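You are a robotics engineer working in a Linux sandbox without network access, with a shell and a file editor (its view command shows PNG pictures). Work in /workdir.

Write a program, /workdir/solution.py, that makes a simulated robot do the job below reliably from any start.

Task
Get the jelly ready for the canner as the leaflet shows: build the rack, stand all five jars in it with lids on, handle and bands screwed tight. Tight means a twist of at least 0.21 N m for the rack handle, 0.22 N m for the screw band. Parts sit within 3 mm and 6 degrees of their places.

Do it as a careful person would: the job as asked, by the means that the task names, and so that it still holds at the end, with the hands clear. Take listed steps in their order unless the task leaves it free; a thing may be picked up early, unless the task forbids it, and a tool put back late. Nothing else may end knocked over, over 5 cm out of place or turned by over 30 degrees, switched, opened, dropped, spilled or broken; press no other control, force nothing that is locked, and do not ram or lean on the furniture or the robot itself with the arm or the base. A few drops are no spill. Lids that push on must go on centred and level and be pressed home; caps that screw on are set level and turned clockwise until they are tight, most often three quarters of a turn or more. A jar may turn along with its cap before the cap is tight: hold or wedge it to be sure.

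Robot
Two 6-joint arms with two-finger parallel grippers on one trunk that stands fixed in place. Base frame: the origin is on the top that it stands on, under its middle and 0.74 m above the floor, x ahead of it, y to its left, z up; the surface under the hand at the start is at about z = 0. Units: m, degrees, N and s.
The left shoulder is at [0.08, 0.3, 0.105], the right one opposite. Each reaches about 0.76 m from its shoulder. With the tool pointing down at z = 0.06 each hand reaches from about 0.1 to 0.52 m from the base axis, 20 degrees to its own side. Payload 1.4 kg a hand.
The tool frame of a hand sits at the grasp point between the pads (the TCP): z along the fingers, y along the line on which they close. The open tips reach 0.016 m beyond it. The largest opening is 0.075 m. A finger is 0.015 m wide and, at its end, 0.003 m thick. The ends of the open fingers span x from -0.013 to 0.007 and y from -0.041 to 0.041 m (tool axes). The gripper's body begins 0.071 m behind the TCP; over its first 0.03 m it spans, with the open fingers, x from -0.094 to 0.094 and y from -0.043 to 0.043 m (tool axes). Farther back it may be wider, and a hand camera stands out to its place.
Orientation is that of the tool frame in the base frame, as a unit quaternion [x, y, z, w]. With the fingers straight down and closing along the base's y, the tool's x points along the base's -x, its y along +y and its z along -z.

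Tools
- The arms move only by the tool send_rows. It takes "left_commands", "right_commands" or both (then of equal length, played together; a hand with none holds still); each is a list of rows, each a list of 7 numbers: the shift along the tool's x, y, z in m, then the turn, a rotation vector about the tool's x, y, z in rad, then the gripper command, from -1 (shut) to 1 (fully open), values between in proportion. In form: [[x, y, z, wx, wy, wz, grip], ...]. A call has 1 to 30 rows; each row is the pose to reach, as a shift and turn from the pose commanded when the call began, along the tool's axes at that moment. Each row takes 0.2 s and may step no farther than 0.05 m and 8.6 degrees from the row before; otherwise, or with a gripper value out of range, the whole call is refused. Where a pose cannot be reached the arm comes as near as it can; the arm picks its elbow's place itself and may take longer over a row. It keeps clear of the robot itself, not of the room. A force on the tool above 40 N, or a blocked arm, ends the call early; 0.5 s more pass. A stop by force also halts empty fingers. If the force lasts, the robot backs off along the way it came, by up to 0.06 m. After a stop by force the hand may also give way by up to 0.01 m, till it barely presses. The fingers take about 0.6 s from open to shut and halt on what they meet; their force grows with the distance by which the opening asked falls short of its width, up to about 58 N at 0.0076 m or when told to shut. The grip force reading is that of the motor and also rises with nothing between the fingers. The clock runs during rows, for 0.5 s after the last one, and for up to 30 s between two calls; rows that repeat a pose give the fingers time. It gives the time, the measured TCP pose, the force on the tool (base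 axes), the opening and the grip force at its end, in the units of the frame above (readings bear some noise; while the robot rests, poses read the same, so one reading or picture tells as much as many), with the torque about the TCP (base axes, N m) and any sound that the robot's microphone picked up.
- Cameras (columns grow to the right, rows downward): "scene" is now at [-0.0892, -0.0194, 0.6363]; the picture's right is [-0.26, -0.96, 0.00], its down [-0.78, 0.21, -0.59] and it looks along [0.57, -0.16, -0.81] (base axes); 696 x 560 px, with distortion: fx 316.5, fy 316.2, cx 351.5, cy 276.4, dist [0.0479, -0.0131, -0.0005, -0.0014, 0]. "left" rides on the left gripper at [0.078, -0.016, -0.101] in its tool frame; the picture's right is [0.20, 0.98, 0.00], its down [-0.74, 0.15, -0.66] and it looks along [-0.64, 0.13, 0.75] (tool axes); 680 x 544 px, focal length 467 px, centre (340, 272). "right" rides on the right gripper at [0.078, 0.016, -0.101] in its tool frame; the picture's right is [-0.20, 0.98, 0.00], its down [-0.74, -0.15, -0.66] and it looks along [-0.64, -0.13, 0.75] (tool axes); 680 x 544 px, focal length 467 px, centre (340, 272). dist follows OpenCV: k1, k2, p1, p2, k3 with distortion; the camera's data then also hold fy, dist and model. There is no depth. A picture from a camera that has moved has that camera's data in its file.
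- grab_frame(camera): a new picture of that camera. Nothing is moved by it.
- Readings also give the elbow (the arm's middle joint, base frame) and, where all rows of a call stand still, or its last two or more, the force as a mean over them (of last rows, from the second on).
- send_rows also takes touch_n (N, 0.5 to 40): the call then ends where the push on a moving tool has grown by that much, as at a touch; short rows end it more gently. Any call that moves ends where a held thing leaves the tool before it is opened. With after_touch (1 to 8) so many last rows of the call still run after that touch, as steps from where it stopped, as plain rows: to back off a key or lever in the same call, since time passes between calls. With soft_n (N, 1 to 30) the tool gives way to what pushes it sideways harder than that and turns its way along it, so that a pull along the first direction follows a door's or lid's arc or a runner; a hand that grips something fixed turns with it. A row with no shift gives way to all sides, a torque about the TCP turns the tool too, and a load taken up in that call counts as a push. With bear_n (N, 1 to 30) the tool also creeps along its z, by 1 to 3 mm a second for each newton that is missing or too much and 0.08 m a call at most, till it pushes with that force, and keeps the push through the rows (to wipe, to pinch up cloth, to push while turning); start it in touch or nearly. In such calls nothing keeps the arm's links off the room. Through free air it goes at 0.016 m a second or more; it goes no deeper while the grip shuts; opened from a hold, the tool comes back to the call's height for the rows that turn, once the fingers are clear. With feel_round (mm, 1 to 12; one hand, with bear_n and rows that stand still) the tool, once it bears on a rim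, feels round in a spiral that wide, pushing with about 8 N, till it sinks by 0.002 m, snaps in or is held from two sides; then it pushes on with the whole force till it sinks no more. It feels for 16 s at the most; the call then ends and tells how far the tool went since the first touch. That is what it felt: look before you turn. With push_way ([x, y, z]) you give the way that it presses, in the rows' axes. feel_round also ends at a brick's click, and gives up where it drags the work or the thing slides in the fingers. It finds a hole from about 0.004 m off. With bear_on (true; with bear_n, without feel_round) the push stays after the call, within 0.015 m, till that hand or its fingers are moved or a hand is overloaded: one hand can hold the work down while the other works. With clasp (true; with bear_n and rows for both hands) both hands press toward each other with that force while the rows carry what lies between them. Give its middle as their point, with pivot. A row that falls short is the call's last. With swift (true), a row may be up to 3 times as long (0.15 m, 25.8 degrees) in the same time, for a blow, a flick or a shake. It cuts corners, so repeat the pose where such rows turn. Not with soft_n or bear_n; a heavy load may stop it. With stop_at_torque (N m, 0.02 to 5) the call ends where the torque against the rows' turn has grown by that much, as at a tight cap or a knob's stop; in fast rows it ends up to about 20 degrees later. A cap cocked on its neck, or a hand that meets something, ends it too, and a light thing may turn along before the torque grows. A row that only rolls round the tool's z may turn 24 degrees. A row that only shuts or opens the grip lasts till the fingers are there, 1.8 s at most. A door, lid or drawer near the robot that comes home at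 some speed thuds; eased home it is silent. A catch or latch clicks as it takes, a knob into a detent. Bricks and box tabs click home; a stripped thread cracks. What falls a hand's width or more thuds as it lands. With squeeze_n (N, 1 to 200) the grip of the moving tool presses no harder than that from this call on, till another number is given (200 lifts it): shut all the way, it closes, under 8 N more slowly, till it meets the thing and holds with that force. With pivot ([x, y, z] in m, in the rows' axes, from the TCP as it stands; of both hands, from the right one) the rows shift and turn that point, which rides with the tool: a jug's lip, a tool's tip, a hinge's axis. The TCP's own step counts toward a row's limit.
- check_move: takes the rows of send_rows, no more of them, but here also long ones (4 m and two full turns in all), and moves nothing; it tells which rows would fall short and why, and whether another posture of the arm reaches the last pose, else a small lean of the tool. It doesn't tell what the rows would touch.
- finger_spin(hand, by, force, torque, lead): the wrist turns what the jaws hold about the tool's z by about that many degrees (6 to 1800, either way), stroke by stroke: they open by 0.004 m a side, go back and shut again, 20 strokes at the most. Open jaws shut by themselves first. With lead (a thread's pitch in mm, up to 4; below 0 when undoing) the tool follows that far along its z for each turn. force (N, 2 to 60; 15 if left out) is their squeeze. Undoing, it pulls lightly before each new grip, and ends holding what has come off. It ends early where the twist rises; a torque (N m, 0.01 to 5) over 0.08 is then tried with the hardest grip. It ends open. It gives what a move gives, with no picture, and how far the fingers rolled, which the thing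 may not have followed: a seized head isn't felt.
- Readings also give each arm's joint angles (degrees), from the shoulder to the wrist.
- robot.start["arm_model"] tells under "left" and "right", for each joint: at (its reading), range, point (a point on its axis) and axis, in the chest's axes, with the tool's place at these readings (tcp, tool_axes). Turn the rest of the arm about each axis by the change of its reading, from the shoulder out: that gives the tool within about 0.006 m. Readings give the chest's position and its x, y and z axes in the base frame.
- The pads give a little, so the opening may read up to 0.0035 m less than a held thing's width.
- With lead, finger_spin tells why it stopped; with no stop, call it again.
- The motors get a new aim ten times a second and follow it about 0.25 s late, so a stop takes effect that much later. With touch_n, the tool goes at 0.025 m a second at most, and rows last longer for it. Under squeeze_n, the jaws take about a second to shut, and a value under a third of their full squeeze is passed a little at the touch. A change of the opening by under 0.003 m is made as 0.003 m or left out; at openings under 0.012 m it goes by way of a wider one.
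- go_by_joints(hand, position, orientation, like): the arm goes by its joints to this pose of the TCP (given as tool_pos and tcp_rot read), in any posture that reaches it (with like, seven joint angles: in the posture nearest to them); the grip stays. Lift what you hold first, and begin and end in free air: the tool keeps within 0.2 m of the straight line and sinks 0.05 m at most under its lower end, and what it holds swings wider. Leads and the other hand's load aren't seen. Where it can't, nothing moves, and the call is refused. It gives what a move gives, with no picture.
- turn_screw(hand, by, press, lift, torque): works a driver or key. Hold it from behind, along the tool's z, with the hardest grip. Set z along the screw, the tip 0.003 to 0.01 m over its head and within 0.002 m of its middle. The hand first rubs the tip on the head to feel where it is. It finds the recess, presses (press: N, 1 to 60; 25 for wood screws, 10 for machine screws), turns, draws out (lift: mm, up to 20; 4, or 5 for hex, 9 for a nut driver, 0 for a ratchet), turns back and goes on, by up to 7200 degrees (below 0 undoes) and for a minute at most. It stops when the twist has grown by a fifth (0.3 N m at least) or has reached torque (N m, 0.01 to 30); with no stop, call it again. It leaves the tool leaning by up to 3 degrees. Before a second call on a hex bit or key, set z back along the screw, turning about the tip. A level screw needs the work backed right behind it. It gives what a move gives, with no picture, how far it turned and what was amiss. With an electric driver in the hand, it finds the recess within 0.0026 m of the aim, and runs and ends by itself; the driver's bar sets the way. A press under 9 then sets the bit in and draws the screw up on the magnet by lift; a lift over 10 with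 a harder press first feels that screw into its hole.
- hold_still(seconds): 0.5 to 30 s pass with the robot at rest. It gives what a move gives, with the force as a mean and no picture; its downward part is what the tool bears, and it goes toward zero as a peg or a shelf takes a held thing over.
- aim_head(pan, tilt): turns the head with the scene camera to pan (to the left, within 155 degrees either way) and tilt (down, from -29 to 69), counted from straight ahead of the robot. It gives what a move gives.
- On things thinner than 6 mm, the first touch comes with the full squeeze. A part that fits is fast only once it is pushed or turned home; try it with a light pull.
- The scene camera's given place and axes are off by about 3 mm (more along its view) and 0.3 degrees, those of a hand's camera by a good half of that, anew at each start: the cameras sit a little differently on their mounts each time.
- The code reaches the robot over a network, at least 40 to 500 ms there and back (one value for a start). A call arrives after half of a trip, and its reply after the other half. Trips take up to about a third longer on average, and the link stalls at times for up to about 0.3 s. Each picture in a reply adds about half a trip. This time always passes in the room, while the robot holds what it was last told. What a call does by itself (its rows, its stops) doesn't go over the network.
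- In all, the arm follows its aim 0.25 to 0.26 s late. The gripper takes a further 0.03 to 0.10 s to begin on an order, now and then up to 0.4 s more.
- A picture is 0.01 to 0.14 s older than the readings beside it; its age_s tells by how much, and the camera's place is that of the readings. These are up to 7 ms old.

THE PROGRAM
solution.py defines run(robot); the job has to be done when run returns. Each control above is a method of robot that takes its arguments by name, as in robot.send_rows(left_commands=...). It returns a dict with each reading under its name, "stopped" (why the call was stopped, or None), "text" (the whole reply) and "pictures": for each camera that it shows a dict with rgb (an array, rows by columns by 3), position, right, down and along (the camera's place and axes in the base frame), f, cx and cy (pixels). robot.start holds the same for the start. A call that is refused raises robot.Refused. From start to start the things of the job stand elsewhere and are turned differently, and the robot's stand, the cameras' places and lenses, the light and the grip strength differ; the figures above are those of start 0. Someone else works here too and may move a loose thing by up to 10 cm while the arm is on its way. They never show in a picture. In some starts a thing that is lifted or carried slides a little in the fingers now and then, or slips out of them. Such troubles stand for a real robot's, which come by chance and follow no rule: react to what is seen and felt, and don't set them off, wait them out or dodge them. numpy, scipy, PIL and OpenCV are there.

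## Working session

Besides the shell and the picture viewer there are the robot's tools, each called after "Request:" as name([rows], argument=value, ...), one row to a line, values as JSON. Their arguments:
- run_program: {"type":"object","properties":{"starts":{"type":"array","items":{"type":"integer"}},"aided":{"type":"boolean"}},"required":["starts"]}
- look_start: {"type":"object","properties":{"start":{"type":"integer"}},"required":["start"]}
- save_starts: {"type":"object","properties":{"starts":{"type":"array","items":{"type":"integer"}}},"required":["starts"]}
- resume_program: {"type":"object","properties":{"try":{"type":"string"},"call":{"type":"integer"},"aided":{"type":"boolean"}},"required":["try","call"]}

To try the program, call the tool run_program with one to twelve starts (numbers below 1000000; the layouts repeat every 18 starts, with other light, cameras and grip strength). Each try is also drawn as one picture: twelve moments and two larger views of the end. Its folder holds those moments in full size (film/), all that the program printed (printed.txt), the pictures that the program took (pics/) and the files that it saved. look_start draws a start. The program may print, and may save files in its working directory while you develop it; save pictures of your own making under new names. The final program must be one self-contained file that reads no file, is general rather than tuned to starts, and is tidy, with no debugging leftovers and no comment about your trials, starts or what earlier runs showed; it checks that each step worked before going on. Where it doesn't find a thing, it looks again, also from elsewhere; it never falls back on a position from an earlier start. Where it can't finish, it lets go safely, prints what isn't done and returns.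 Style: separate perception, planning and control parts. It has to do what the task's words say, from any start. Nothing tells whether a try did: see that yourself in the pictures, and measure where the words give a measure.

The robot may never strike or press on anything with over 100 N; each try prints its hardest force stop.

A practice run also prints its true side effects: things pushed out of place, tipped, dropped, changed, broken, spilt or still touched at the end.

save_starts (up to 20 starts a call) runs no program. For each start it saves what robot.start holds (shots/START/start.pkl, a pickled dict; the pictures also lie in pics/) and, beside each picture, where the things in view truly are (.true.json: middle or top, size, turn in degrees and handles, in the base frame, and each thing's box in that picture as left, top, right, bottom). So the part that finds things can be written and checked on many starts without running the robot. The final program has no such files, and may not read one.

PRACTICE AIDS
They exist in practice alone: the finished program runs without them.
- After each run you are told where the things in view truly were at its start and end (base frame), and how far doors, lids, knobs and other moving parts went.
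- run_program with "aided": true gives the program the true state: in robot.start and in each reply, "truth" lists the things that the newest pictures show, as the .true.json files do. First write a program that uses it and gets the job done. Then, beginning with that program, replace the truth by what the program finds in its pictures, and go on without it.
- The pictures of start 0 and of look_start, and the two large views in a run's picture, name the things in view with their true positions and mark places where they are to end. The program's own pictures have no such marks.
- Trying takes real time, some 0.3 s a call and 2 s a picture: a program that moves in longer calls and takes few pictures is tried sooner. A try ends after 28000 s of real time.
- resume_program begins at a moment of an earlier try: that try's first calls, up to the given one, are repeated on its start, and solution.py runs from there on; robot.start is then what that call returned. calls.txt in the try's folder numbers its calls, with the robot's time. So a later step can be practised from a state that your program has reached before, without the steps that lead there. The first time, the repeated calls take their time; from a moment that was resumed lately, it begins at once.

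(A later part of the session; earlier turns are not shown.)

```bash
cd /workdir; cat dev/src/40_arm* dev/src/41_hand*
```

```text
# ---------------------------------------------------------------------------
# Control: one arm
# ---------------------------------------------------------------------------

FRICTION = np.radians([0.3, 0.75, 0.5, 0.45, 0.52, 0.48])    # how far a moving joint trails its aim
FLEX = np.radians([0, 0.03, 0.02, 0.45, 0.4, 0])              # bend beyond the motor, per N m
BACKLASH = np.radians([0.18, 0.06, 0.04, 0.03, 0.1, 0.04])
STIFFNESS = np.array([80, 80, 80, 40, 10, 10.0])             # N m a radian


def eased(rows):
    """Shares of a way, one for each row, that slow down toward its end."""
    return np.sin(np.linspace(0, 0.45 * np.pi, int(1.4 * rows) + 3)[1:]) / np.sin(0.45 * np.pi)


class ArmModel:
    """What lies between an arm's readings and where its hand and camera truly are."""

    SPREAD = np.r_[np.full(6, 0.04), np.full(3, 0.0004), np.full(3, 0.003), (0.6, 1.5, 0.3, 0.6)]

    def __init__(self, side, mount, values=None):
        self.side = side
        self.values = np.zeros(len(self.SPREAD)) if values is None else values
        self.offset = self.values[:6]
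        self.mount = mount @ nudge(self.values[6:12])
        self.flex = FLEX * (1 + np.r_[0, self.values[12:16], 0])

    def true_joints(self, read, ways, torques=None):
        torques = gravity_torques(read) if torques is None else torques
        return read + self.offset + self.flex * torques - BACKLASH * ways

    def read_joints(self, true, ways=0):
        read = true - self.offset
        return read - self.flex * gravity_torques(read) + BACKLASH * ways

    def joints(self, tool, margin=0.02):
        """Joints for a true tool pose if the arm can get there, else None."""
        q = solve_joints(self.side, tool)
        if q is None:
            return None
        read = q - self.offset
        return q if np.all((read > JOINT_LOW + margin) & (read < JOINT_HIGH - margin)) else None


class Setback(Exception):
    """A step has not gone as planned."""


class Link:
    """The line to the robot. It passes each reply on to both arms."""

    def __init__(self, robot):
        self.robot, self.arms = robot, []

    def call(self, name, **arguments):
        """Uses one of the robot's controls. Returns why that ended early, if it did."""
        try:
            reply = getattr(self.robot, name)(**arguments)
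        except self.robot.Refused as refusal:
            raise Setback(f'refused: {refusal}') from refusal
        for arm in self.arms:
            arm.take_reading(reply)
        return reply.get('stopped')

    def picture(self, camera):
        return self.robot.grab_frame(camera=camera)['pictures'][camera]


class Arm:
    """Moves one arm in true coordinates, leading each soft joint by what it trails."""

    def __init__(self, link, side):
        self.link, self.side = link, side
        self.model = ArmModel(side, camera_mount(side))
        self.opening, self.load = FULL_OPENING, 0.0
        self.ways, self.bias, self.friction = np.zeros(6), np.zeros(6), FRICTION.copy()
        self.take_reading(link.robot.start)
        self.aim = self.read.copy()
        link.arms.append(self)

    def take_reading(self, reply):
        side = self.side
        angles = np.array(reply[side + '_joint angles'], float)[[0, 1, 3, 4, 5, 6]] - (0, 0, 90, 90, 90, 0)
        q = np.radians(angles) * ((-1, 1, 1, 1, -1, -1) if side == 'left' else 1)
        told = pose(Rotation.from_quat(reply[side + '_tcp_rot']).as_matrix(), reply[side + '_tool_pos'])
        weights = np.array([10, 10, 10, 1, 1, 1.0])
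        system = np.vstack([jacobian(side, q) * weights[:, None], np.eye(6)])
        self.read = q + np.linalg.lstsq(system, np.r_[gap(forward(side, q), told) * weights, np.zeros(6)],
                                        rcond=None)[0]
        self.width = reply[side + '_gripper_width']
        self.force = np.array(reply[side + '_wrist_force'])
        self.torque = np.array(reply[side + '_torque'])

    @property
    def q(self):
        return self.model.true_joints(self.read, self.ways)

    @property
    def tool(self):
        return forward(self.side, self.q)

    def send(self, aims, **options):
        """Plays a list of joint aims. Returns False if a torque that it was to stop at ended it."""
        tools, grip = [forward(self.side, self.aim)], float(np.clip(2 * self.opening / FULL_OPENING - 1, -1, 1))
        for aim in aims:
            start, end = tools[-1], forward(self.side, np.clip(aim, JOINT_LOW, JOINT_HIGH))
            step = gap(start, end)
            parts = int(max(np.linalg.norm(step[:3]) / 0.049, np.linalg.norm(step[3:]) / 0.147)) + 1
            tools += [blend(start, end, (k + 1) / parts) for k in range(parts)]
        for k in range(0, len(tools) - 1, 30):
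            steps = [inverse(tools[k]) @ tool for tool in tools[k + 1:k + 31]]
            rows = [[*step[:3, 3].tolist(), *rotvec(step[:3, :3]).tolist(), grip] for step in steps]
            if stopped := self.link.call('send_rows', **{self.side + '_commands': rows}, **options):
                note('stopped', stopped, force=self.force, torque=self.torque)  #dev
                self.reset_aim()
                if 'stop_at_torque' in options and 'torque' in stopped:
                    return False
                raise Setback(f'the {self.side} arm was stopped: {stopped}')
        self.aim = np.clip(aims[-1], JOINT_LOW, JOINT_HIGH)
        return True

    def reset_aim(self):
        """Makes the present pose the commanded one, which a stopped call leaves unknown."""
        self.aim = np.clip(self.read + self.bias, JOINT_LOW, JOINT_HIGH)
        tool = forward(self.side, self.aim)
        self.link.call('go_by_joints', hand=self.side, position=tool[:3, 3].tolist(),
                       orientation=Rotation.from_matrix(tool[:3, :3]).as_quat().tolist())

    def follow(self, path, push=None, **options):
        """Runs through true joint positions, one a row, pressing with the force `push`."""
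        last, ways, aims = self.q, self.ways.copy(), []
        moved = np.zeros(6)
        for q in path:
            moving = np.abs(q - last) > 0.002
            moved = np.where(moving & (np.sign(q - last) != ways), 0, moved) + np.abs(q - last) * moving
            ways = np.where(moving, np.sign(q - last), ways)
            last = np.where(moving, q, last)
            aims.append(self.model.read_joints(q, ways) + self.sag(q, push) + self.friction * ways * (moved > 0))
        done = self.send(aims, **options)
        self.ways = ways
        if done and push is None:
            surplus = (self.aim - self.read - self.sag(last) - self.friction * ways) * (moved > 0.03)
            self.bias += 0.25 * np.clip(surplus, -0.006, 0.006)
            self.friction += 0.1 * np.clip(surplus, -0.006, 0.006) * ways
        return done

    def sag(self, q, push=None):
        """How far the aim has to lie beyond q to bear the load and to press."""
        force = self.load * UP + (0 if push is None else push)
        return self.bias + jacobian(self.side, q)[:3].T @ force / STIFFNESS

    def pass_through(self, tools, **options):
        """Runs through true tool poses, one a row."""
        path = [self.model.joints(tool, -0.03) for tool in tools]
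        if any(q is None for q in path):
            raise Setback(f"a pose is out of the {self.side} arm's reach")
        return self.follow(path, **options)

    def move(self, tool, step=0.02, **options):
        """Goes straight to a true tool pose, easing into it."""
        start = self.tool
        way = gap(start, tool)
        rows = max(np.linalg.norm(way[:3]) / step, np.linalg.norm(way[3:]) / 0.14)
        return self.pass_through([blend(start, tool, part) for part in eased(rows)], **options)

    def drive(self, path, rows):
        """Runs along a path of joint positions in about so many rows, easing into its end."""
        parts = np.linspace(0, 1, len(path))
        self.follow(np.array([np.interp(eased(rows), parts, joint) for joint in np.transpose(path)]).T)

    def turn(self, frame, angle, start=None, step=0.13, **options):
        """Turns the tool about the axis of a frame, from where it is or from the pose given."""
        start = self.tool if start is None else start
        angles = np.linspace(0, angle, int(abs(angle) / step) + 2)[1:]
        return self.pass_through([turned(start, frame, part) for part in angles], **options)

    def press(self, force):
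        """Presses down with this force where it is; with none, it takes the strain off what it touches."""
        self.follow([self.q] * 2, push=-force * UP)

    def open(self, width):
        self.opening = width
        self.send([self.aim])

    def shut(self, squeeze):
        self.opening = 0.0
        self.send([self.aim], squeeze_n=squeeze)

    def landing(self, q, point, height):
        """These joints with the shoulder alone turned till a point of the tool is at that height."""
        q = q.copy()
        for _ in range(3):
            at = apply(forward(self.side, q), point)
            q[1] += (at[2] - height) / max(((at - BASES[self.side]) @ heading(q[0]) - JOINT_POINTS[1, 0]), 0.05)
        return q

    def trim(self, point, goal):
        """Makes small moves of the wrist till the shoulder alone would lower a point of the tool onto the goal.

        Friction lets a joint stop anywhere near its aim, but always in the same place when it comes from one side."""
        lead = np.zeros(6)
        for attempt in range(9):
            q = self.landing(self.q, point, goal[2])
            landed, tolerance = apply(forward(self.side, q), point), 0.0003 * (1 + attempt / 6)
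            miss = (goal - landed)[:2]
            if np.linalg.norm(miss) < tolerance:
                break
            axes, points = joint_lines(link_frames(self.side, q))
            levers = np.cross(axes, landed - points)[:, :2]
            for joints in ([5], [3, 5], [4, 5], [3, 4]):
                change = np.linalg.lstsq(levers[joints].T, miss, rcond=None)[0]
                if np.linalg.norm(levers[joints].T @ change - miss) < 0.7 * tolerance and np.abs(change).max() < 0.035:
                    break
            wanted, end = self.read[joints] + change, self.read + self.sag(self.q)
            end[joints] += change + 0.8 * self.friction[joints] + lead[joints]
            back = end.copy()
            back[joints] -= np.radians(2.2)
            self.send([back, back, (back + end) / 2, end])
            self.ways[joints] = 1
            lead[joints] += (wanted - self.read[joints]) / (attempt + 1.5)
        note('trim', n=attempt, miss=miss * 1e3)  #dev

    def descend(self, point, start, end):
        """Lowers a point of the tool by the shoulder alone, from `start` on in small steps, till it is held up.

        Returns the height that it has got to."""
        rest, q, lags = self.read + self.sag(self.q), self.q, []
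        for height in np.arange(start, end - 1e-4, -0.0015):
            aim = rest + self.landing(q, point, height) - q + self.friction * (0, 1, 0, 0, 0, 0)
            self.send([self.aim + (aim - self.aim) * part for part in ((1,) if lags else (0.3, 0.6, 0.8, 0.93, 1))])
            self.ways[1] = 1
            lags.append(apply(self.tool, point)[2] - height)
            if lags[-1] - lags[0] > 0.0028:
                break
        note('descend', lags=np.array(lags) * 1e3)  #dev
        return apply(self.tool, point)[2]

    def look(self):
        view = View(self.link.picture(self.side), self.tool @ self.model.mount)
        hide_hand(view, self.tool, self.width)
        return view


# ---------------------------------------------------------------------------
# Control: what a hand can do with a part
# ---------------------------------------------------------------------------

TURNING_PLAY, TURNING_PUSH, HARDEST_GRIP = 0.01, 10, 60
HANDLE_TWIST, BAND_TWIST = 0.33, 0.35    # N m, well over what counts as tight

# A band goes on near side first: its tilt, and its shift away from the camera and up, from over the lid.
BAND_WAY = ((BAND_TILT, -0.0025, 0.008), (BAND_TILT, -0.0025, 0.0008), (BAND_TILT, 0.0025, 0.0005),
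            (0, 0.002, -0.003), (0, 0, -0.007))


class Hand(Arm):
    def __init__(self, link, side, world):
        super().__init__(link, side)
        self.world = world
        self.cargo, self.grip = None, None    # the part that it holds, in tool axes, and how

    @property
    def foot(self):
        return self.cargo.frame[:3, 3]

    @property
    def mover(self):
        return Mover(self.model, self.grip.width if self.cargo else self.opening, self.cargo)

    def holds(self, grip):
        return abs(self.width + 0.001 - grip.width) < 0.0035

    def go(self, tool, room=None):
        """Goes to a pose by a free route."""
        legs = self.mover.route(self.tool, tool, room or Room(self.world.columns()))
        if legs is None:
            raise Setback(f'the {self.side} arm finds no free way')
        note('go', legs=[len(leg) for leg in legs], to=tool)  #dev
        for leg in legs:
            self.drive(leg, len(leg) / (3.5 if self.cargo else 4.5))

    def park(self):
        if travel(self.tool, parked(self.side)) > 0.08:
            self.go(parked(self.side))

    def retreat(self, far=0.035):
        """Draws the fingers back along their length, as far as the arm can."""
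        for tool in (backed(self.tool, far * share) for share in (1, 0.7, 0.4)):
            if self.model.joints(tool, 0) is not None:
                return self.move(tool)

    def close_on(self, part, grip, tool, squeeze):
        """Goes the last of the way and grips. Returns the part's pose in tool axes."""
        for _ in range(2):
            self.move(tool, 0.01)
            if np.linalg.norm(gap(self.tool, tool)[:3]) < 0.002:
                break
        held = inverse(self.tool) @ part.frame
        note('at', miss=gap(tool, self.tool))  #dev
        self.shut(squeeze)
        note('shut', width=self.width * 1e3)  #dev
        if not self.holds(grip):
            raise Setback(f'the fingers missed the {part.kind.name}')
        return shifted(held, -apply(held, grip.height * UP) * (0, 1, 0))

    def take(self, part, grip, tool, backs=(APPROACH, APPROACH / 2)):
        """Comes up to a part, looking at it from these distances, and grips it."""
        self.opening = grip.opening
        self.go(backed(tool, backs[0]))
        for count in range(5):
            before, seen = part.frame, locate(self.look(), self.world, part, 0.008 if count else 0.02)
            if seen is None:
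                self.world.lose(part)
                raise Setback(f'the {part.kind.name} is not where it was')
            part.frame, part.sure, tool = seen, True, seen @ inverse(before) @ tool
            if seen[:3, 2] @ before[:3, 2] < 0.85:
                raise Setback(f'the {part.kind.name} lies otherwise than it seemed to')
            if count >= len(backs) - 1 and distance(*(apply(f, grip.height * UP) for f in (before, seen))) < 0.004:
                break
            room = Room(self.world.columns(part))
            if part in self.world.loose and self.mover.crowding(backed(tool, 0, 0.004), room)[0] > 1:
                better = stance(self.model, part.kind, grip, Spot(seen), inverse(seen) @ tool, room)[1]
                tool = tool if better is None else better
            self.go(backed(tool, backs[min(count + 1, len(backs) - 1)]))
        self.cargo, self.grip = Part(part.kind, self.close_on(part, grip, tool, grip.squeeze)), grip
        self.load = part.kind.weight
        self.world.take(part)

    def see_cargo(self):
        """Looks how the cargo sits in the fingers. Returns the view, with the cargo masked."""
        view = self.look()
        held = locate_in_hand(view, self.tool, self.cargo, self.grip) if self.holds(self.grip) else None
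        if held is None:
            raise Setback(f"the {self.cargo.kind.name} doesn't show in the fingers")
        self.cargo.frame = held
        hide_part(view, Part(self.cargo.kind, self.tool @ held))
        return view

    def over(self, frame, height):
        """The tool's pose from which the shoulder alone would lower the cargo by this height into that pose."""
        q = self.model.joints(frame @ inverse(self.cargo.frame), 0)
        if q is None:
            raise Setback(f"the place for the {self.cargo.kind.name} is out of reach")
        return forward(self.side, self.landing(q, self.foot, frame[2, 3] + height))

    def facing(self, spot, room):
        """The pose that the cargo is to take at a spot: that way round which suits the arm."""
        tool = stance(self.model, self.cargo.kind, self.grip, spot, inverse(self.cargo.frame), room)[1]
        if tool is None:
            raise Setback(f"no room to put the {self.cargo.kind.name} down")
        return tool @ self.cargo.frame

    def let_go(self):
        self.cargo, self.load = None, 0.0
        self.press(0)
        self.open(self.grip.opening)

    def set_down(self, spot):
        """Brings the cargo to a resting spot and lowers it till it stands."""
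        kind, frame = self.cargo.kind, self.facing(spot, Room(self.world.columns()))
        self.go(self.over(frame, 0.025))
        self.see_cargo()
        self.move(self.over(frame, HOVER))
        self.descend(self.foot, frame[2, 3] + 0.007, frame[2, 3] - 0.014)
        note('set down', at=self.tool @ self.cargo.frame, truth=(kind, frame))  #dev
        self.world.loose.append(Part(kind, frame, sure=True))
        self.let_go()
        self.retreat()

    def aim_at(self, place, spin):
        """Hovers with the cargo till it and its place show in line. Returns the pose in which it is to enter."""
        world, kind = self.world, self.cargo.kind
        rise, hover = pose(place=(kind.entry - kind.seat) * UP), HOVER + 0.006 * (kind is BAND)
        entry = world.rack @ world.seat(kind, place) @ rise @ spin
        for count in range(5):
            tool = self.over(entry, hover)
            if travel(self.tool, tool) > 0.03:
                self.go(tool)
            else:
                self.move(tool)
            if (seat := locate_seat(self.see_cargo(), world, kind, place)) is None:
                hover += 0.005
                continue
            entry = levelled(seat @ rise) @ spin
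            miss = gap(forward(self.side, self.landing(self.q, self.foot, entry[2, 3])) @ self.cargo.frame, entry)
            note('aim', miss=miss)  #dev
            if count > 2 or np.linalg.norm(miss[:3]) < 0.0025 and np.linalg.norm(miss[3:]) < 0.03:
                return entry
        raise Setback(f"the place for the {kind.name} doesn't show")

    def slide_in(self, entry):
        """Lowers the cargo onto the stud or into its ring. Returns whether it went all the way."""
        depth = self.cargo.kind.entry - self.cargo.kind.seat
        self.trim(self.foot, entry[:3, 3])
        if self.descend(self.foot, entry[2, 3] + 0.004, entry[2, 3] - 0.008) > entry[2, 3] - 0.004:
            return False
        self.move(shifted(entry, -depth * UP) @ inverse(self.cargo.frame), 0.006)
        self.press(3)
        note('slid', above=1e3 * (apply(self.tool, self.foot)[2] - entry[2, 3] + depth))  #dev
        if apply(self.tool, self.foot)[2] < entry[2, 3] - depth + 0.003:
            return True
        self.move(backed(entry @ inverse(self.cargo.frame), 0, 0.005), 0.006)
        return False

    def lay_on(self, entry):
        """Lowers the lid till it lies on its jar. Returns whether it came to rest at that height."""
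        self.trim(self.foot, entry[:3, 3])
        height = self.descend(self.foot, entry[2, 3] + 0.005, entry[2, 3] - 0.009)
        note('laid', above=1e3 * (height - entry[2, 3] + LID.entry - LID.seat))  #dev
        return abs(height - entry[2, 3] + LID.entry - LID.seat) < 0.0025

    def start_on(self, entry):
        """Sets the handle on the stud and gives it a first turn. Returns whether it stands on the thread."""
        self.trim(self.foot, entry[:3, 3])
        height = self.descend(self.foot, entry[2, 3] + 0.004, entry[2, 3] - 0.009)
        note('on stud', above=1e3 * (height - entry[2, 3]), truth=(HANDLE, entry))  #dev
        self.turn(entry, -FIRST_TURN, push=-5 * UP)
        self.press(1)
        rack = locate_rack(self.see_cargo(), self.world)
        foot = apply(self.tool, self.foot) - (entry[:3, 3] if rack is None else apply(rack, STUD_TOP * UP))
        note('turned on', foot=foot * 1e3, truth=(HANDLE, entry))  #dev
        if np.hypot(*foot[:2]) < 0.0018:
            return True
        self.turn(entry, FIRST_TURN + 0.1, push=0 * UP)
        return False

    def tilt_on(self, entry):
        """Works the band over its lid. Returns whether it has sunk onto the jar's thread."""
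        level = entry @ inverse(self.cargo.frame)
        away = np.cross(level[:3, 1], UP)
        keys = [shifted(tipped(level, entry[:3, 3], tilt), out * away + up * UP) for tilt, out, up in BAND_WAY]
        self.move(keys[0], 0.01)
        for start, end in zip(keys, keys[1:]):
            self.pass_through([blend(start, end, part) for part in (0.25, 0.5, 0.75, 1)])
        note('tilted on', foot=1e3 * (apply(self.tool, self.foot) - entry[:3, 3]), truth=(BAND, entry))  #dev
        return apply(self.tool, self.foot)[2] < entry[2, 3] - 0.0045

    def put_in(self, place, room):
        """Brings the cargo to its place in the rack and lets go once it sits there."""
        world, kind = self.world, self.cargo.kind
        seat = world.rack @ world.seat(kind, place)
        spin = inverse(seat) @ self.facing(Spot(seat, place), room)
        enter = {HANDLE: self.start_on, LID: self.lay_on, BAND: self.tilt_on}.get(kind, self.slide_in)
        for _ in range(5):
            if enter(self.aim_at(place, spin)):
                world.put(kind, place)
                self.let_go()
                return self.retreat()
            self.move(forward(self.side, self.landing(self.q, self.foot, apply(self.tool, self.foot)[2] + 0.012)), 0.006)
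        raise Setback(f"the {kind.name} doesn't go into its place")

    def strokes(self, part, place, tool, angle, **options):
        """Turns a part in the rack clockwise, gripping it anew for each stroke.

        Yields, with the fingers open again, each stroke's angle and whether it ran to its end."""
        grip, hold = part.kind.grips[0], inverse(part.frame) @ tool
        self.opening = grip.width + TURNING_PLAY
        self.go(backed(tool, 0.025))
        while True:
            if (seen := locate_racked(self.look(), self.world, part.kind.shape, part.frame, place)) is not None:
                part.frame = pose(part.frame[:3, :3], seen[:3, 3])
            self.close_on(part, grip, part.frame @ hold, HARDEST_GRIP)
            start = self.tool
            whole = self.turn(part.frame, -angle, push=-TURNING_PUSH * UP, **options)
            made = wrap(bearing(start[:3, 1]) - bearing(self.tool[:3, 1]) - 2) + 2
            note('stroke', deg=np.degrees(made), z=part.frame[2, 3] * 1e3, force=self.force, torque=self.torque, truth=(part.kind, part.frame), truth2=('plate', part.frame))  #dev
            self.press(0)
            self.open(grip.width + TURNING_PLAY)
            yield made, whole
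            self.turn(part.frame, made, backed(turned(part.frame @ hold, part.frame, -made), 0.008))

    def twist_about(self, frame):
        """The torque on the hand about a frame's axis."""
        return (self.torque + np.cross(self.tool[:3, 3] - frame[:3, 3], self.force)) @ frame[:3, 2]


def wring(twister, holder):
    """Turns the band of a jar that both hands hold till both feel it tight. Returns whether they did."""
    for _ in range(12):
        start, jar = twister.tool, twister.tool @ twister.cargo.frame
        idle = np.array([hand.twist_about(jar) for hand in (twister, holder)])
        for angle in np.linspace(0, TWIST, 12)[1:]:
            twister.pass_through([turned(start, jar, -angle)], push=0 * UP)
            felt = np.abs([hand.twist_about(jar) for hand in (twister, holder)] - idle)
            note('wring', deg=np.degrees(angle), felt=felt, idle=idle)  #dev
            if felt.min() > BAND_TWIST:
                twister.press(0)
                return True
        twister.press(0)
        twister.open(twister.grip.width + TURNING_PLAY)
        twister.move(start)
        twister.shut(HARDEST_GRIP)
    return False
```

```bash
cd /workdir; cat dev/src/50_job*
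```

```text
# ---------------------------------------------------------------------------
# The job
# ---------------------------------------------------------------------------

ATTEMPTS = 6
RUN_DOWN = np.radians(700)    # more than a band takes from the top of its thread to the lid


class Job:
    def __init__(self, robot):
        self.link, self.world = Link(robot), World()
        self.hands = {side: Hand(self.link, side, self.world) for side in SIDES}
        self.head_home = self.head = tuple(robot.start['head pan, tilt'])

    @property
    def planner(self):
        return Planner(self.world, {side: hand.model for side, hand in self.hands.items()})

    def use(self, side):
        """One hand, with the other out of its way."""
        self.hands[opposite(side)].park()
        return self.hands[side]

    # Looking about

    def head_view(self, pan=0, tilt=0):
        aim = self.head_home[0] + pan, min(self.head_home[1] + tilt, 68)
        if aim != self.head:
            self.head = aim
            self.link.call('aim_head', pan=aim[0], tilt=aim[1])
        view = View(self.link.picture('scene'))
        hide_robot(view, self.hands.values())
        return view

    def head_views(self):
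        yield from (self.head_view(*aim) for aim in ((0, 0), (30, 8), (-30, 8), (0, -15)))

    def hand_views(self, side, tools, room):
        for tool in tools:
            if self.hands[side].mover.crowding(tool, room)[0] < 2:
                self.use(side).go(tool, room)
                yield self.hands[side].look()

    def all_views(self):
        """Views of the table, the likeliest to show something new first."""
        for hand in self.hands.values():
            hand.park()
        heads = self.head_views()
        yield next(heads)
        for side in SIDES:
            yield from self.hand_views(side, list(lookouts(self.hands[side].model))[:1], Room(self.world.columns()))
        for side in SIDES:
            self.hands[side].park()
        yield from heads
        for side in SIDES:
            yield from self.hand_views(side, list(lookouts(self.hands[side].model))[1:], Room(self.world.columns()))

    def search(self, kinds):
        """Looks about till no part of these kinds is missing."""
        views = self.all_views()
        while any(map(self.world.missing, kinds)):
            if (view := next(views, None)) is None:
                self.world.ghosts.clear()
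                break
            self.world.update(view)
            note('survey', world=self.world)  #dev

    # Getting ready

    def clear_view(self):
        """Lifts the hands and swings the arms aside."""
        for swing in (0, 1):
            for hand in self.hands.values():
                q = solve_joints(hand.side, parked(hand.side)) * (swing, 1, 1, 1, 1, 1)
                hand.drive([hand.q, q], 5 + 9 * swing)

    def find_table(self):
        for view in self.head_views():
            if self.world.find_furniture(view):
                self.world.update(view)
                note('survey', world=self.world)  #dev
                return True
        raise Setback("the rack plate, the mats or the leaflet don't show")

    def calibrate(self):
        """Finds out, by looking at the plate in several postures, where the hands and their cameras truly are."""
        middle, sightings, mounts = self.world.rack[:3, 3], [], {}
        room = Room([(outline, radius + 0.015, height + 0.025) for outline, radius, height in self.world.columns()])
        for side, hand in self.hands.items():
            views, count = [], len(sightings)
            for view in self.hand_views(side, plate_lookouts(hand.model, middle), room):
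                views.append(view)
                if sighting := sight_plate(view, middle):
                    read = solve_joints(side, view.told @ inverse(camera_mount(side)))
                    sightings.append(dict(side=side, read=read, ways=hand.ways.copy(), plate=sighting[0]))
            hand.go(parked(side), room)
            mounts[side] = find_mount(side, views) if len(sightings) > count + 3 else None
            if mounts[side] is None:
                self.find_table()
                raise Setback(f"the {side} hand's camera doesn't show the plate and the fingers well enough")
        models, plate, errors = calibrate(sightings, mounts)
        note('calibrated', errors=errors * 1e3, moved=(plate[:2, 3] - middle[:2]) * 1e3, truth=('plate', plate))  #dev
        if errors.max() > 0.004:
            self.find_table()
            raise Setback('the sightings of the plate disagree')
        for side, hand in self.hands.items():
            hand.model = models[side]
        self.world.rack = plate @ RACK_ON_PLATE
        return True

    # The steps of the leaflet

    def install(self, kind):
        """Gets one more part of a kind into the rack. Returns its place."""
        world = self.world
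        for _ in range(5):
            world.update(self.head_view())
            self.search([kind])
            if (hop := self.planner.next_hop(kind, world.open_places(kind))) is None:
                world.doubt(kind)
                raise Setback(f'no {kind.name} is within reach')
            note('HOP', kind.name, hop=hop)  #dev
            hand, hop.part.frame = self.use(hop.side), hop.frame
            hand.take(hop.part, hop.grip, hop.tool)
            hand.move(lifted(hop.part.frame, hand.tool), 0.012)
            if hop.spot.place is None:
                hand.set_down(hop.spot)
            else:
                hand.put_in(hop.spot.place, self.planner.seat_room(kind, hop.spot.place))
                self.check_seat(hand, kind, hop.spot.place)
                return hop.spot.place
        raise Setback(f'the {kind.name} gets no nearer to its place')

    def check_seat(self, hand, kind, place):
        """Looks how a part sits in the rack."""
        view = hand.look()
        off = measure_seated(view, self.world, kind, place)
        note('SEATED', kind.name, place=place, off=off, truth=(kind, self.world.rack @ self.world.placed[kind, place]), truth2=(JAR if kind in (LID, BAND) else 'plate', self.world.rack @ self.world.placed[kind, place]))  #dev

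    def strokes(self, kind, place, **options):
        part = Part(kind, self.world.rack @ self.world.placed[kind, place])
        if (turning := self.planner.turning(kind, place, part.frame)) is None:
            raise Setback(f'no room to turn the {kind.name}')
        side, tool, angle = turning
        note('TURNING', side, deg=np.degrees(angle), q=np.degrees(solve_joints(side, tool)))  #dev
        return self.use(side), self.hands[side].strokes(part, place, tool, angle, **options)

    def tighten_handle(self):
        """Screws the handle down till it stops a stroke, and the next one at once."""
        hand, strokes = self.strokes(HANDLE, 0, step=0.075, stop_at_torque=HANDLE_TWIST)
        total, stopped = 0, False
        for made, whole in strokes:
            if stopped and not whole and made < 0.35:
                break
            total, stopped = total + made, not whole
            if total > 14 * np.pi:
                raise Setback("the handle doesn't get tight")
        hand.retreat(0.025)
        self.world.tight.add((HANDLE, 0))
        note('HANDLE TIGHT', total=np.degrees(total))  #dev
        self.check_seat(hand, DIVIDER, 0)
        return True

    def run_down(self, place):
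        """Screws a band down as far as it goes before the jar turns along."""
        hand, strokes = self.strokes(BAND, place)
        for total in itertools.accumulate(made for made, _ in strokes):
            if total > RUN_DOWN:
                return hand.retreat(0.025)

    def lift_jar(self, place):
        """Takes a jar out of its ring by its band. Returns the hand and where the other one is to meet it."""
        jar = Part(SEALED_JAR, self.world.rack @ self.world.placed[JAR, place])
        room = self.planner.seat_room(JAR, place)
        for side, tool in self.planner.lifts(place)[:4]:
            if meeting := self.planner.meeting(side, inverse(tool) @ jar.frame, room):
                break
        else:
            raise Setback('the hands find no place to meet')
        note('LIFT', side, q=np.degrees(solve_joints(side, tool)), meet=meeting[0])  #dev
        hand = self.use(side)
        hand.take(jar, SEALED_JAR.grips[0], tool, (0.03,))
        start = hand.tool
        hand.move(backed(start, 0, 0.011), 0.006)
        if not jar_follows(hand.look(), jar.frame, hand.tool @ hand.cargo.frame):
            hand.move(start, 0.006)
            hand.let_go()
            raise Setback("the band hasn't caught its thread")
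        self.world.lift(place)
        hand.move(backed(start, 0, JAR.entry - JAR.seat + HOVER), 0.008)
        return hand, meeting

    def tighten_band(self, place):
        """Runs a band down, then tightens it while the other hand holds the jar, and stands the jar back."""
        self.run_down(place)
        twister, (tool, hold) = self.lift_jar(place)
        holder = self.hands[opposite(twister.side)]
        twister.go(tool)
        twister.see_cargo()
        jar = Part(SEALED_JAR, twister.tool @ twister.cargo.frame)
        holder.opening = GLASS_GRIP.opening
        holder.go(backed(jar.frame @ hold, APPROACH), self.room_beside(twister))
        for back in (APPROACH / 2, 0):
            if (seen := locate_carried(holder.look(), twister, jar.frame)) is not None:
                jar.frame = seen
            if back:
                holder.move(backed(jar.frame @ hold, back))
        holder.close_on(jar, GLASS_GRIP, jar.frame @ hold, GLASS_GRIP.squeeze)
        if tight := wring(twister, holder):
            self.world.tight.add((BAND, place))
        self.withdraw(holder)
        twister.put_in(place, self.planner.seat_room(JAR, place))
        if not tight:
            raise Setback("the band doesn't get tight")
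        self.check_seat(twister, JAR, place)
        return True

    def room_beside(self, hand):
        return Room(self.world.columns(), hand.mover.body(hand.tool, hand.q))

    def withdraw(self, hand):
        """Takes an empty hand away from whatever it is at, and parks it."""
        if travel(hand.tool, parked(hand.side)) > 0.08:
            if hand.opening < hand.width:
                hand.press(0)
                hand.open(min(hand.width + 0.02, FULL_OPENING))
            hand.retreat(APPROACH)
            hand.go(parked(hand.side), self.room_beside(self.hands[opposite(hand.side)]))

    # Setbacks

    def recover(self):
        """Sets down what a hand still holds and gets both arms out of the way."""
        for hand in sorted(self.hands.values(), key=lambda hand: hand.cargo is not None):
            if hand.cargo and not hand.holds(hand.grip):
                hand.cargo, hand.load = None, 0.0
            elif hand.cargo and hand.cargo.kind is SEALED_JAR:
                hand.put_in(self.world.lifted, self.planner.seat_room(JAR, self.world.lifted))
            elif hand.cargo:
                if (spot := self.planner.nearest_rest(hand.side, hand.cargo, hand.grip)) is None:
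                    raise Setback(f'no room to set the {hand.cargo.kind.name} down')
                hand.set_down(spot)
            self.withdraw(hand)

    def persist(self, step, *arguments):
        """Tries a step till it works. Returns what it does, or None."""
        for attempt in range(ATTEMPTS):
            try:
                if attempt and self.world.rack is not None:
                    self.recover()
                return step(*arguments)
            except Setback as setback:
                print(f'Setback: {setback}.')
                note('SETBACK', str(setback), trace=True)  #dev
        return None

    def work(self):
        self.clear_view()
        if not (self.persist(self.find_table) and self.persist(self.calibrate)):
            return
        self.persist(self.search, KINDS)
        for kind in KINDS:
            while self.world.open_places(kind):
                if (place := self.persist(self.install, kind)) is None:
                    break
                if kind is HANDLE:
                    self.persist(self.tighten_handle)
                if kind is BAND:
                    self.persist(self.tighten_band, place)

    def finish(self):
        """Lets go, clears the hands and says what is left undone."""
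        if self.world.rack is not None:
            self.persist(self.recover)
        undone = self.world.undone()
        print('Not done: ' + '; '.join(undone) + '.' if undone else 'The rack is built and all five jars are sealed.')


def run(robot):
    job = Job(robot)
    watch(job)  #dev
    try:
        job.work()
    except Setback as setback:
        print(f'Setback: {setback}.')
    job.finish()
```

```bash
cd /workdir; cat dev/src/20_view* dev/src/21_fit* dev/src/22_hand*
```

```text
# ---------------------------------------------------------------------------
# Perception: pictures and the rack plate
# ---------------------------------------------------------------------------

PLATE_RADIUS, PLATE_TOP = 0.104, 0.006
PLATE_HOLES = np.array([radius * heading(2 * np.pi * k / count)
                        for radius, count in ((0.028, 10), (0.048, 15), (0.068, 20), (0.088, 25))
                        for k in range(count)])


class View:
    """An undistorted picture with its camera's pose and the part of it that the robot hides."""

    def __init__(self, picture, frame=None):
        self.rgb = np.ascontiguousarray(picture['rgb'])
        self.focal = picture['f']
        self.centre = np.array([picture['cx'], picture['cy']]) - 0.5
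        self.matrix = np.array([[self.focal, 0, self.centre[0]], [0, self.focal, self.centre[1]], [0, 0, 1]])
        self.hidden = np.zeros(self.rgb.shape[:2], np.uint8)
        if 'dist' in picture:
            lens = self.matrix.copy()
            lens[1, 1] = picture['fy']
            self.rgb, shown = (cv2.undistort(image, lens, np.array(picture['dist'], float), None, self.matrix)
                               for image in (self.rgb, 255 - self.hidden))
            self.hidden = cv2.dilate((shown < 255).view(np.uint8), np.ones((5, 5)))
        self.told = pose(nearest_rotation([picture[k] for k in ('right', 'down', 'along')]), picture['position'])
        self.frame = self.told if frame is None else frame
        self.tensor = None

    @property
    def eye(self):
        return self.frame[:3, 3]

    def slopes(self):
        """The colour structure tensor (xx, xy, yy) of the picture's log tones."""
        if self.tensor is None:
            tone = np.log(cv2.GaussianBlur(self.rgb.astype(np.float32), (0, 0), 0.7) + 30)
            du, dv = (cv2.Sobel(tone, cv2.CV_32F, *order) / 4 for order in ((1, 0), (0, 1)))
            self.tensor = np.dstack([(du * du).sum(2), (du * dv).sum(2), (dv * dv).sum(2)])
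        return self.tensor

    def project(self, points):
        local = (np.asarray(points, float) - self.eye) @ self.frame[:3, :3]
        return local[..., :2] / np.maximum(local[..., 2:], 1e-3) * self.focal + self.centre

    def rays(self, pixels):
        flat = (np.asarray(pixels, float) - self.centre) / self.focal
        return np.concatenate([flat, np.ones(flat.shape[:-1] + (1,))], -1) @ self.frame[:3, :3].T

    def on_level(self, pixels, height):
        rays = self.rays(pixels)
        return self.eye + rays * (height - self.eye[2]) / np.minimum(rays[..., 2:], -1e-3)

    def shows(self, pixels, border=3):
        rows, columns = self.hidden.shape
        u, v = pixels[..., 0], pixels[..., 1]
        inside = (u > border) & (v > border) & (u < columns - 1 - border) & (v < rows - 1 - border)
        return inside & (self.hidden[np.where(inside, v, 0).astype(int), np.where(inside, u, 0).astype(int)] == 0)

    def hide(self, corners, spare=3):
        """Masks the outline of a convex body."""
        ahead = corners[(corners - self.eye) @ self.frame[:3, 2] > 0.004]
        if len(ahead) > 2:
            hull = cv2.convexHull(np.clip(self.project(ahead), -9000, 9000).round().astype(np.int32))
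            cv2.fillConvexPoly(self.hidden, hull, 1)
            cv2.polylines(self.hidden, [hull], True, 1, 2 * spare + 1)


def sample(image, pixels):
    grid = np.asarray(pixels, np.float32).reshape(-1, pixels.shape[-2], 2)
    values = cv2.remap(image, grid, None, cv2.INTER_LINEAR, borderMode=cv2.BORDER_REPLICATE)
    return values.reshape(pixels.shape[:-1] + image.shape[2:])


def dark_spots(view):
    """Centres of small dark grey ellipses, in pixels."""
    grey = cv2.GaussianBlur(view.rgb.astype(np.float32).mean(2), (0, 0), 0.8)
    ground = cv2.morphologyEx(grey, cv2.MORPH_CLOSE, cv2.getStructuringElement(cv2.MORPH_ELLIPSE, (31, 31)))
    count, labels, boxes, centres = cv2.connectedComponentsWithStats((grey < 0.8 * ground).astype(np.uint8))
    spots = []
    for label in range(1, count):
        left, top, wide, high, area = boxes[label]
        if not 14 < area < 700:
            continue
        patch = labels[top:top + high, left:left + wide] == label
        thin, long = np.linalg.eigvalsh(np.cov(np.nonzero(patch)))
        colour = view.rgb[top:top + high, left:left + wide][patch].mean(0)
        if long < 8 * thin and area > 3.8 * np.pi * np.sqrt(thin * long) and np.ptp(colour) < 0.3 * colour.max():
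            spots.append(centres[label])
    spots = np.reshape(spots, (-1, 2))
    return spots[view.shows(spots, 8)]


def grow_hole_match(seen, placed, seed):
    """Extends a match of two holes to all seen ones. Returns which fit, and their holes."""
    holes = cKDTree(PLATE_HOLES[:, :2])
    for reach in (0.04, 0.06, 0.09, 0.3, 0.3):
        miss, index = holes.query(placed)
        use = (miss < 0.004) & (np.linalg.norm(seen - seen[seed], axis=1) < reach)
        if use.sum() < 6:
            return np.zeros(len(seen), bool), index
        if reach < 0.05:
            spread = np.c_[seen, np.ones(len(seen))]
            placed = spread @ np.linalg.lstsq(spread[use], PLATE_HOLES[index[use], :2], rcond=None)[0]
        elif (mapping := cv2.findHomography(seen[use], PLATE_HOLES[index[use], :2])[0]) is not None:
            placed = cv2.perspectiveTransform(seen[None], mapping)[0]
    miss, index = holes.query(placed)
    return miss < 0.0008, index


def match_holes(seen):
    """Pairs spots, given on the plate's level, with the hole pattern."""
    near, holes = cKDTree(seen), cKDTree(PLATE_HOLES[:, :2])
    spots, pattern = seen @ (1, 1j), PLATE_HOLES[:, :2] @ (1, 1j)
    one_fifth = np.flatnonzero((np.angle(pattern) + 0.01) % (2 * np.pi) < 0.4 * np.pi)
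    best = np.zeros(len(seen), bool), None
    for a in np.argsort(near.query(seen, 7)[0].sum(1))[:4]:
        b = near.query(seen[a], 2)[1][1]
        for i in one_fifth:
            for j in holes.query(PLATE_HOLES[i, :2], 7)[1][1:]:
                scale = (pattern[j] - pattern[i]) / (spots[b] - spots[a])
                if 0.75 < abs(scale) < 1.3:
                    placed = (spots - spots[a]) * scale + pattern[i]
                    match = grow_hole_match(seen, np.c_[placed.real, placed.imag], a)
                    best = max(best, match, key=lambda m: m[0].sum())
        if best[0].sum() > 0.8 * len(seen):
            break
    return best


def sight_plate(view, middle):
    """The plate's pose in the camera's frame and the number of holes seen, or None."""
    spots = dark_spots(view)
    seen = view.on_level(spots, PLATE_TOP)[:, :2]
    near = np.linalg.norm(seen - middle[:2], axis=1) < 0.15
    if near.sum() < 16:
        return None
    fits, index = match_holes(seen[near])
    if fits.sum() < max(16, 0.55 * near.sum()):
        return None
    holes, spots = PLATE_HOLES[index[fits]], spots[near][fits]
    _, turn, place = cv2.solvePnP(holes, spots, view.matrix, None, flags=cv2.SOLVEPNP_IPPE)
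    turn, place = cv2.solvePnPRefineLM(holes, spots, view.matrix, None, turn, place)
    return pose(rot(turn.ravel()), place.ravel()), int(fits.sum())


def plate_pose(values):
    return pose(rot((0, 0, values[2])), (values[0], values[1], PLATE_TOP))


def plate_error(plate, seen):
    """How far a sighting is off the plate's pose; the hole pattern repeats every fifth of a turn."""
    turn = np.round(bearing((inverse(plate) @ seen)[:3, 0]) / (0.4 * np.pi)) * 0.4 * np.pi
    return gap(plate @ pose(rot((0, 0, turn))), seen)


def calibrate(sightings, mounts):
    """Fits both arms' models and the plate's pose to sightings of the plate.

    Returns the models, the plate's pose and each sighting's remaining error in m."""
    size = len(ArmModel.SPREAD)
    torques = [gravity_torques(s['read']) for s in sightings]

    def seen_plate(models, s, torque):
        model = models[s['side']]
        return forward(s['side'], model.true_joints(s['read'], s['ways'], torque)) @ model.mount @ s['plate']

    def unpack(x):
        return {side: ArmModel(side, mounts[side], x[k * size:(k + 1) * size]) for k, side in enumerate(SIDES)}, plate_pose(x[-3:])

    def errors(x):
        models, plate = unpack(x)
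        return np.array([plate_error(plate, seen_plate(models, s, t)) for s, t in zip(sightings, torques)])

    def residuals(x):
        return np.r_[(errors(x) / np.repeat([0.0004, 0.002], 3)).ravel(), x[:-3] / np.tile(ArmModel.SPREAD, 2)]

    first = seen_plate({side: ArmModel(side, mounts[side]) for side in SIDES}, sightings[0], torques[0])
    start = np.r_[np.zeros(2 * size), first[:2, 3], bearing(first[:3, 0])]
    x = least_squares(residuals, start, x_scale=np.r_[np.tile(ArmModel.SPREAD, 2), 0.01, 0.01, 0.04], max_nfev=8).x
    return *unpack(x), np.linalg.norm(errors(x)[:, :3], axis=1)


# ---------------------------------------------------------------------------
# Perception: fitting a part's outline to a picture
# ---------------------------------------------------------------------------

EDGE_LEVEL = 0.12    # change of tone over two pixels that counts as half an edge


def ring(count):
    """Outward directions and tangents round a level circle."""
    angles = (np.arange(count) + 0.5) * 2 * np.pi / count
    out = np.c_[np.cos(angles), np.sin(angles), np.zeros(count)]
    return out, np.cross(UP, out)


def along_line(a, b, count):
    a, b = np.asarray(a, float), np.asarray(b, float)
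    return a + (np.arange(count)[:, None] + 0.5) / count * (b - a), np.tile(unit(b - a), (count, 1))


class Lines:
    """A shape whose outline is the same straight edges from every side: (from, to, number of points)."""

    middle = np.zeros(3)

    def __init__(self, edges):
        self.traced = tuple(map(np.vstack, zip(*(along_line(*edge) for edge in edges))))

    def outline(self, eye):
        return self.traced


class Turned:
    """A part that is round about its z, with its origin in its foot. Sizes are (radius, height) in mm."""

    def __init__(self, solid, rims, walls=()):
        self.rims = np.reshape(rims, (-1, 2)) / 1000
        self.walls = np.reshape(walls, (-1, 2, 2)) / 1000
        self.middle = np.mean(solid, 0) * (0, 0.001) @ [[0, 0, 0], UP]
        section = np.zeros((520, 160), np.uint8)
        both_halves = [(20 + 4 * (r if r > 0 else -5), 20 + 4 * z) for r, z in solid]
        cv2.fillPoly(section, [np.round(both_halves).astype(np.int32)], 1)
        self.section = cv2.erode(section, np.ones((3, 3), np.uint8))

    def contains(self, points):
        column = np.minimum(20.5 + 4000 * np.hypot(points[..., 0], points[..., 1]), 159).astype(int)
        return self.section[np.clip(20.5 + 4000 * points[..., 2], 0, 519).astype(int), column]

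    def blocks(self, points, eye):
        """Whether the part itself stands between these points and the eye."""
        way = (eye - points) / np.linalg.norm(eye - points, axis=1, keepdims=True)
        return self.contains(points[:, None] + way[:, None] * np.geomspace(0.0008, 0.12, 60)[:, None]).any(1)

    def edges(self, eye):
        pieces = []
        for radius, height in self.rims:
            out, tangent = ring(int(14 + 1500 * radius))
            pieces.append((out * radius + height * UP, tangent))
        for (r0, z0), (r1, z1) in self.walls:
            cosine = (r0 + (r1 - r0) / (z1 - z0) * (eye[2] - z0)) / max(np.hypot(eye[0], eye[1]), 1e-6)
            for turn in (-1, 1) if abs(cosine) < 1 else ():
                out = heading(bearing(eye) + turn * np.arccos(cosine))
                pieces.append(along_line(out * r0 + z0 * UP, out * r1 + z1 * UP, int(2 + 400 * abs(z1 - z0))))
        return pieces

    def outline(self, eye):
        """Points on the edges that show from the eye, and the edges' directions there."""
        points, tangents = map(np.vstack, zip(*self.edges(eye)))
        shown = ~self.blocks(points, eye)
        return points[shown], tangents[shown]


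class Wheel(Turned):
    """A hub with wire rings round it."""

    def __init__(self, hub, ring_middles, ring_radius, wire_radius):
        super().__init__(*hub)
        self.ring_middles, self.ring_radius, self.wire_radius = ring_middles, ring_radius, wire_radius

    def edges(self, eye):
        pieces = super().edges(eye)
        out, tangent = ring(24)
        for middle in self.ring_middles:
            wire = middle + out * self.ring_radius
            across = np.cross(tangent, eye - wire)
            across *= self.wire_radius / np.linalg.norm(across, axis=1, keepdims=True)
            pieces += [(wire + across, tangent), (wire - across, tangent)]
        return pieces


class Group:
    """Parts, each a shape and a pose, as one shape. Others may stand in the way without counting to it."""

    middle = np.zeros(3)

    def __init__(self, members, screens=()):
        self.members, self.screens = list(members), list(screens)

    def outline(self, eye):
        pieces = []
        for member in self.members:
            shape, frame = member
            points, tangents = shape.outline(apply(inverse(frame), eye))
            points, tangents = apply(frame, points), tangents @ frame[:3, :3].T
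            for other in self.members + self.screens:
                if other is not member and len(points):
                    shown = ~other[0].blocks(apply(inverse(other[1]), points), apply(inverse(other[1]), eye))
                    points, tangents = points[shown], tangents[shown]
            pieces.append((points, tangents))
        return tuple(map(np.vstack, zip(*pieces)))


def trace(view, shape, frame):
    """The outline of a shape where the picture shows it: base-frame points, pixels and pixel normals."""
    points, tangents = shape.outline(apply(inverse(frame), view.eye))
    points, tangents = apply(frame, points), tangents @ frame[:3, :3].T
    pixels = view.project(points)
    way = view.project(points + 1e-4 * tangents) - pixels
    normals = way[:, ::-1] * (1, -1) / np.maximum(np.linalg.norm(way, axis=1, keepdims=True), 1e-9)
    shown = view.shows(pixels)
    return points[shown], pixels[shown], normals[shown]


def point_weights(view, points, pixels):
    """Lets outline points count for less where they crowd together, as on a rim that is seen edge on."""
    apart = 0.0014 * view.focal / np.linalg.norm(points.mean(0) - view.eye)
    return 1 / cKDTree(pixels).query_ball_point(pixels, apart, return_length=True)


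def edge_strength(view, pixels, normals):
    """How plainly an edge runs through each pixel across its normal, from 0 to 1."""
    xx, xy, yy = np.moveaxis(sample(view.slopes(), pixels), -1, 0)
    across = np.abs(xx * normals[..., 0] ** 2 + 2 * xy * normals[..., 0] * normals[..., 1] + yy * normals[..., 1] ** 2)
    plain = np.maximum(np.sqrt(across) - np.sqrt(np.abs(xx + yy - across)), 0)
    return plain / (plain + EDGE_LEVEL)


def nearest_edges(view, pixels, normals, reach):
    """For each pixel, the distance along its normal to the likeliest edge, and that edge's strength."""
    steps = np.arange(-np.ceil(2 * reach) - 1, np.ceil(2 * reach) + 2) / 2
    line = pixels[:, None] + normals[:, None] * steps[:, None]
    sideways = normals[:, None, ::-1] * (1.3, -1.3)
    strength = sum(edge_strength(view, line + k * sideways, normals[:, None]) for k in (-1, 0, 1)) / 3
    before, peak, after = strength[:, :-2], strength[:, 1:-1], strength[:, 2:]
    merit = np.where((peak > before) & (peak >= after), peak, 0) * np.exp(-(steps[1:-1] / reach) ** 2)
    best = np.arange(len(pixels)), merit.argmax(1)
    bend = np.minimum(before[best] - 2 * peak[best] + after[best], -1e-6)
    distance = steps[1:-1][best[1]] + np.clip(0.25 * (before[best] - after[best]) / bend, -0.25, 0.25)
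    return distance, np.where(merit[best] > 0, peak[best], 0)


def best_shifts(view, pixels, normals, weights, reach, count):
    """The shifts of an outline in the picture, within reach, that lay it on most edges."""
    steps = np.arange(-reach, reach + 1, 1.5)
    shifts = np.stack(np.meshgrid(steps, steps), -1).reshape(-1, 2)
    thin = slice(None, None, len(pixels) // 120 + 1)
    score = (edge_strength(view, shifts[:, None] + pixels[thin], normals[thin]) @ weights[thin]).reshape(len(steps), -1)
    score = cv2.GaussianBlur(score.astype(np.float32), (0, 0), 0.8)
    peaks = np.flatnonzero(score == cv2.dilate(score, np.ones((5, 5), np.uint8)))
    return shifts[peaks[np.argsort(-score.ravel()[peaks])[:count]]]


def settle_outline(view, shape, frame, guess, spread, axes, reaches):
    """Draws the outline onto the nearest edges, held near the guess by the spread of each motion."""
    to_base = np.kron(np.eye(2), axes)
    for reach in reaches:
        points, pixels, normals = trace(view, shape, frame)
        if len(points) < 12:
            break
        distance, strength = nearest_edges(view, pixels, normals, reach)
        strength *= point_weights(view, points, pixels)
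        pivot, held = apply(frame, shape.middle), apply(guess, shape.middle)
        slope = np.stack([np.sum((view.project(points + 1e-5 * a) - pixels) * normals, 1) for a in np.eye(3)], 1) * 1e5
        rates = np.c_[slope, np.cross(points - pivot, slope)] @ to_base * spread
        strayed = np.r_[pivot - held, gap(guess, frame)[3:]] @ to_base / spread
        step = np.zeros(6)
        for _ in range(5):
            weight = 0.4 * strength / (1 + ((distance - rates @ step) / (0.3 * reach)) ** 2) ** 2
            step = np.linalg.solve((rates.T * weight) @ rates + np.eye(6), (rates.T * weight) @ distance - strayed)
        step = to_base @ (step * spread)
        frame = pose(rot(step[3:]), pivot + step[:3]) @ shifted(frame, -pivot)
    return frame


def support(view, shape, frame):
    """How well the picture bears out this pose, from 0 to 1."""
    points, pixels, normals = trace(view, shape, frame)
    if len(pixels) < 12:
        return 0.0
    distance, strength = nearest_edges(view, pixels, normals, 2)
    return float(np.average(np.minimum(strength / 0.4, 1) * np.exp(-(distance / 1.2) ** 2),
                            weights=point_weights(view, points, pixels)))


def fit_outline(view, shape, guesses, spread, search, axes=np.eye(3)):
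    """The pose, within `search` m of one of the guesses, that fits the picture best, and its support."""
    best = guesses[0], 0.0
    for guess in guesses:
        points, pixels, normals = trace(view, shape, guess)
        if len(points) < 12:
            continue
        middle = apply(guess, shape.middle)
        scale = view.focal / ((middle - view.eye) @ view.frame[:3, 2])
        wide = axes * np.asarray(spread[:3]) ** 2 @ axes.T
        rates = np.stack([view.project(middle + 1e-4 * a) - view.project(middle) for a in np.eye(3)], 1) * 1e4
        for shift in best_shifts(view, pixels, normals, point_weights(view, points, pixels), min(search * scale, 70), 3):
            start = shifted(guess, wide @ rates.T @ np.linalg.solve(rates @ wide @ rates.T, shift))
            frame = settle_outline(view, shape, start, guess, np.asarray(spread), axes, (5, 4, 3, 2.5, 2, 2))
            best = max(best, (frame, support(view, shape, frame)), key=lambda found: found[1])
    return best


# ---------------------------------------------------------------------------
# Perception: the hand in its own camera
# ---------------------------------------------------------------------------

# The hand's build in tool axes, in mm. A finger's y counts outward from its pad.
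FINGER_EDGE = np.array([(9.8, 30.7, -50.7), (6, 7.4, -12.1), (5.8, 2.6, 15.8), (5.3, 0, 15.4),
                        (-5.4, 0.1, 15.4), (-17.9, 0.1, 1.5), (-49.2, 2.2, -33.2)]) / 1000
FINGER_LEVELS = np.array([(15.5, -5.5, 5.7, 2.6), (1.5, -18, 6, 6.5), (-12, -30, 6.3, 10.5), (-33, -50, 7, 17),
                          (-45, -68, 7, 21), (-50, -91, 7, 23), (-66, -91, 7, 23)]) / 1000    # z, x from, x to, thickness
PALM = np.array([(x, y, z) for x in (-94, 6) for y in (-43, 43) for z in (-62, -86)]) / 1000


def finger_slices(width):
    """For each finger, its cross sections from tip to root as four corners each."""
    return np.array([[[(x, sign * (width / 2 + y), z) for x, y in ((low, 0), (high, 0), (high, thick), (low, thick))]
                      for z, low, high, thick in FINGER_LEVELS] for sign in (-1, 1)])


def hide_hand(view, tool, width):
    for finger in finger_slices(width):
        for piece in zip(finger, finger[1:]):
            view.hide(apply(tool, np.vstack(piece)))
    view.hide(apply(tool, PALM * (1, 1.8, 1)))


def find_mount(side, views):
    """Where a hand's camera truly sits, from the open fingers in pictures with differing backgrounds."""
    mount = camera_mount(side)
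    view = copy.copy(views[0])
    view.frame, view.hidden = mount, np.zeros_like(view.hidden)
    view.tensor = np.median([other.slopes() for other in views], 0)
    guesses = [pose(place=mount[:3, 2] * depth) for depth in (-0.004, 0, 0.004)]
    fingers = [(FINGER_EDGE + (0, FULL_OPENING / 2, 0)) * (1, sign, 1) for sign in (-1, 1)]
    edges = Lines(edge for corners in fingers for edge in zip(corners, corners[1:], (12, 14, 3, 6, 10, 12)))
    frame, fit = fit_outline(view, edges, guesses, np.full(6, 0.003), 0.005)
    return inverse(frame) @ mount if fit > 0.55 else None
```

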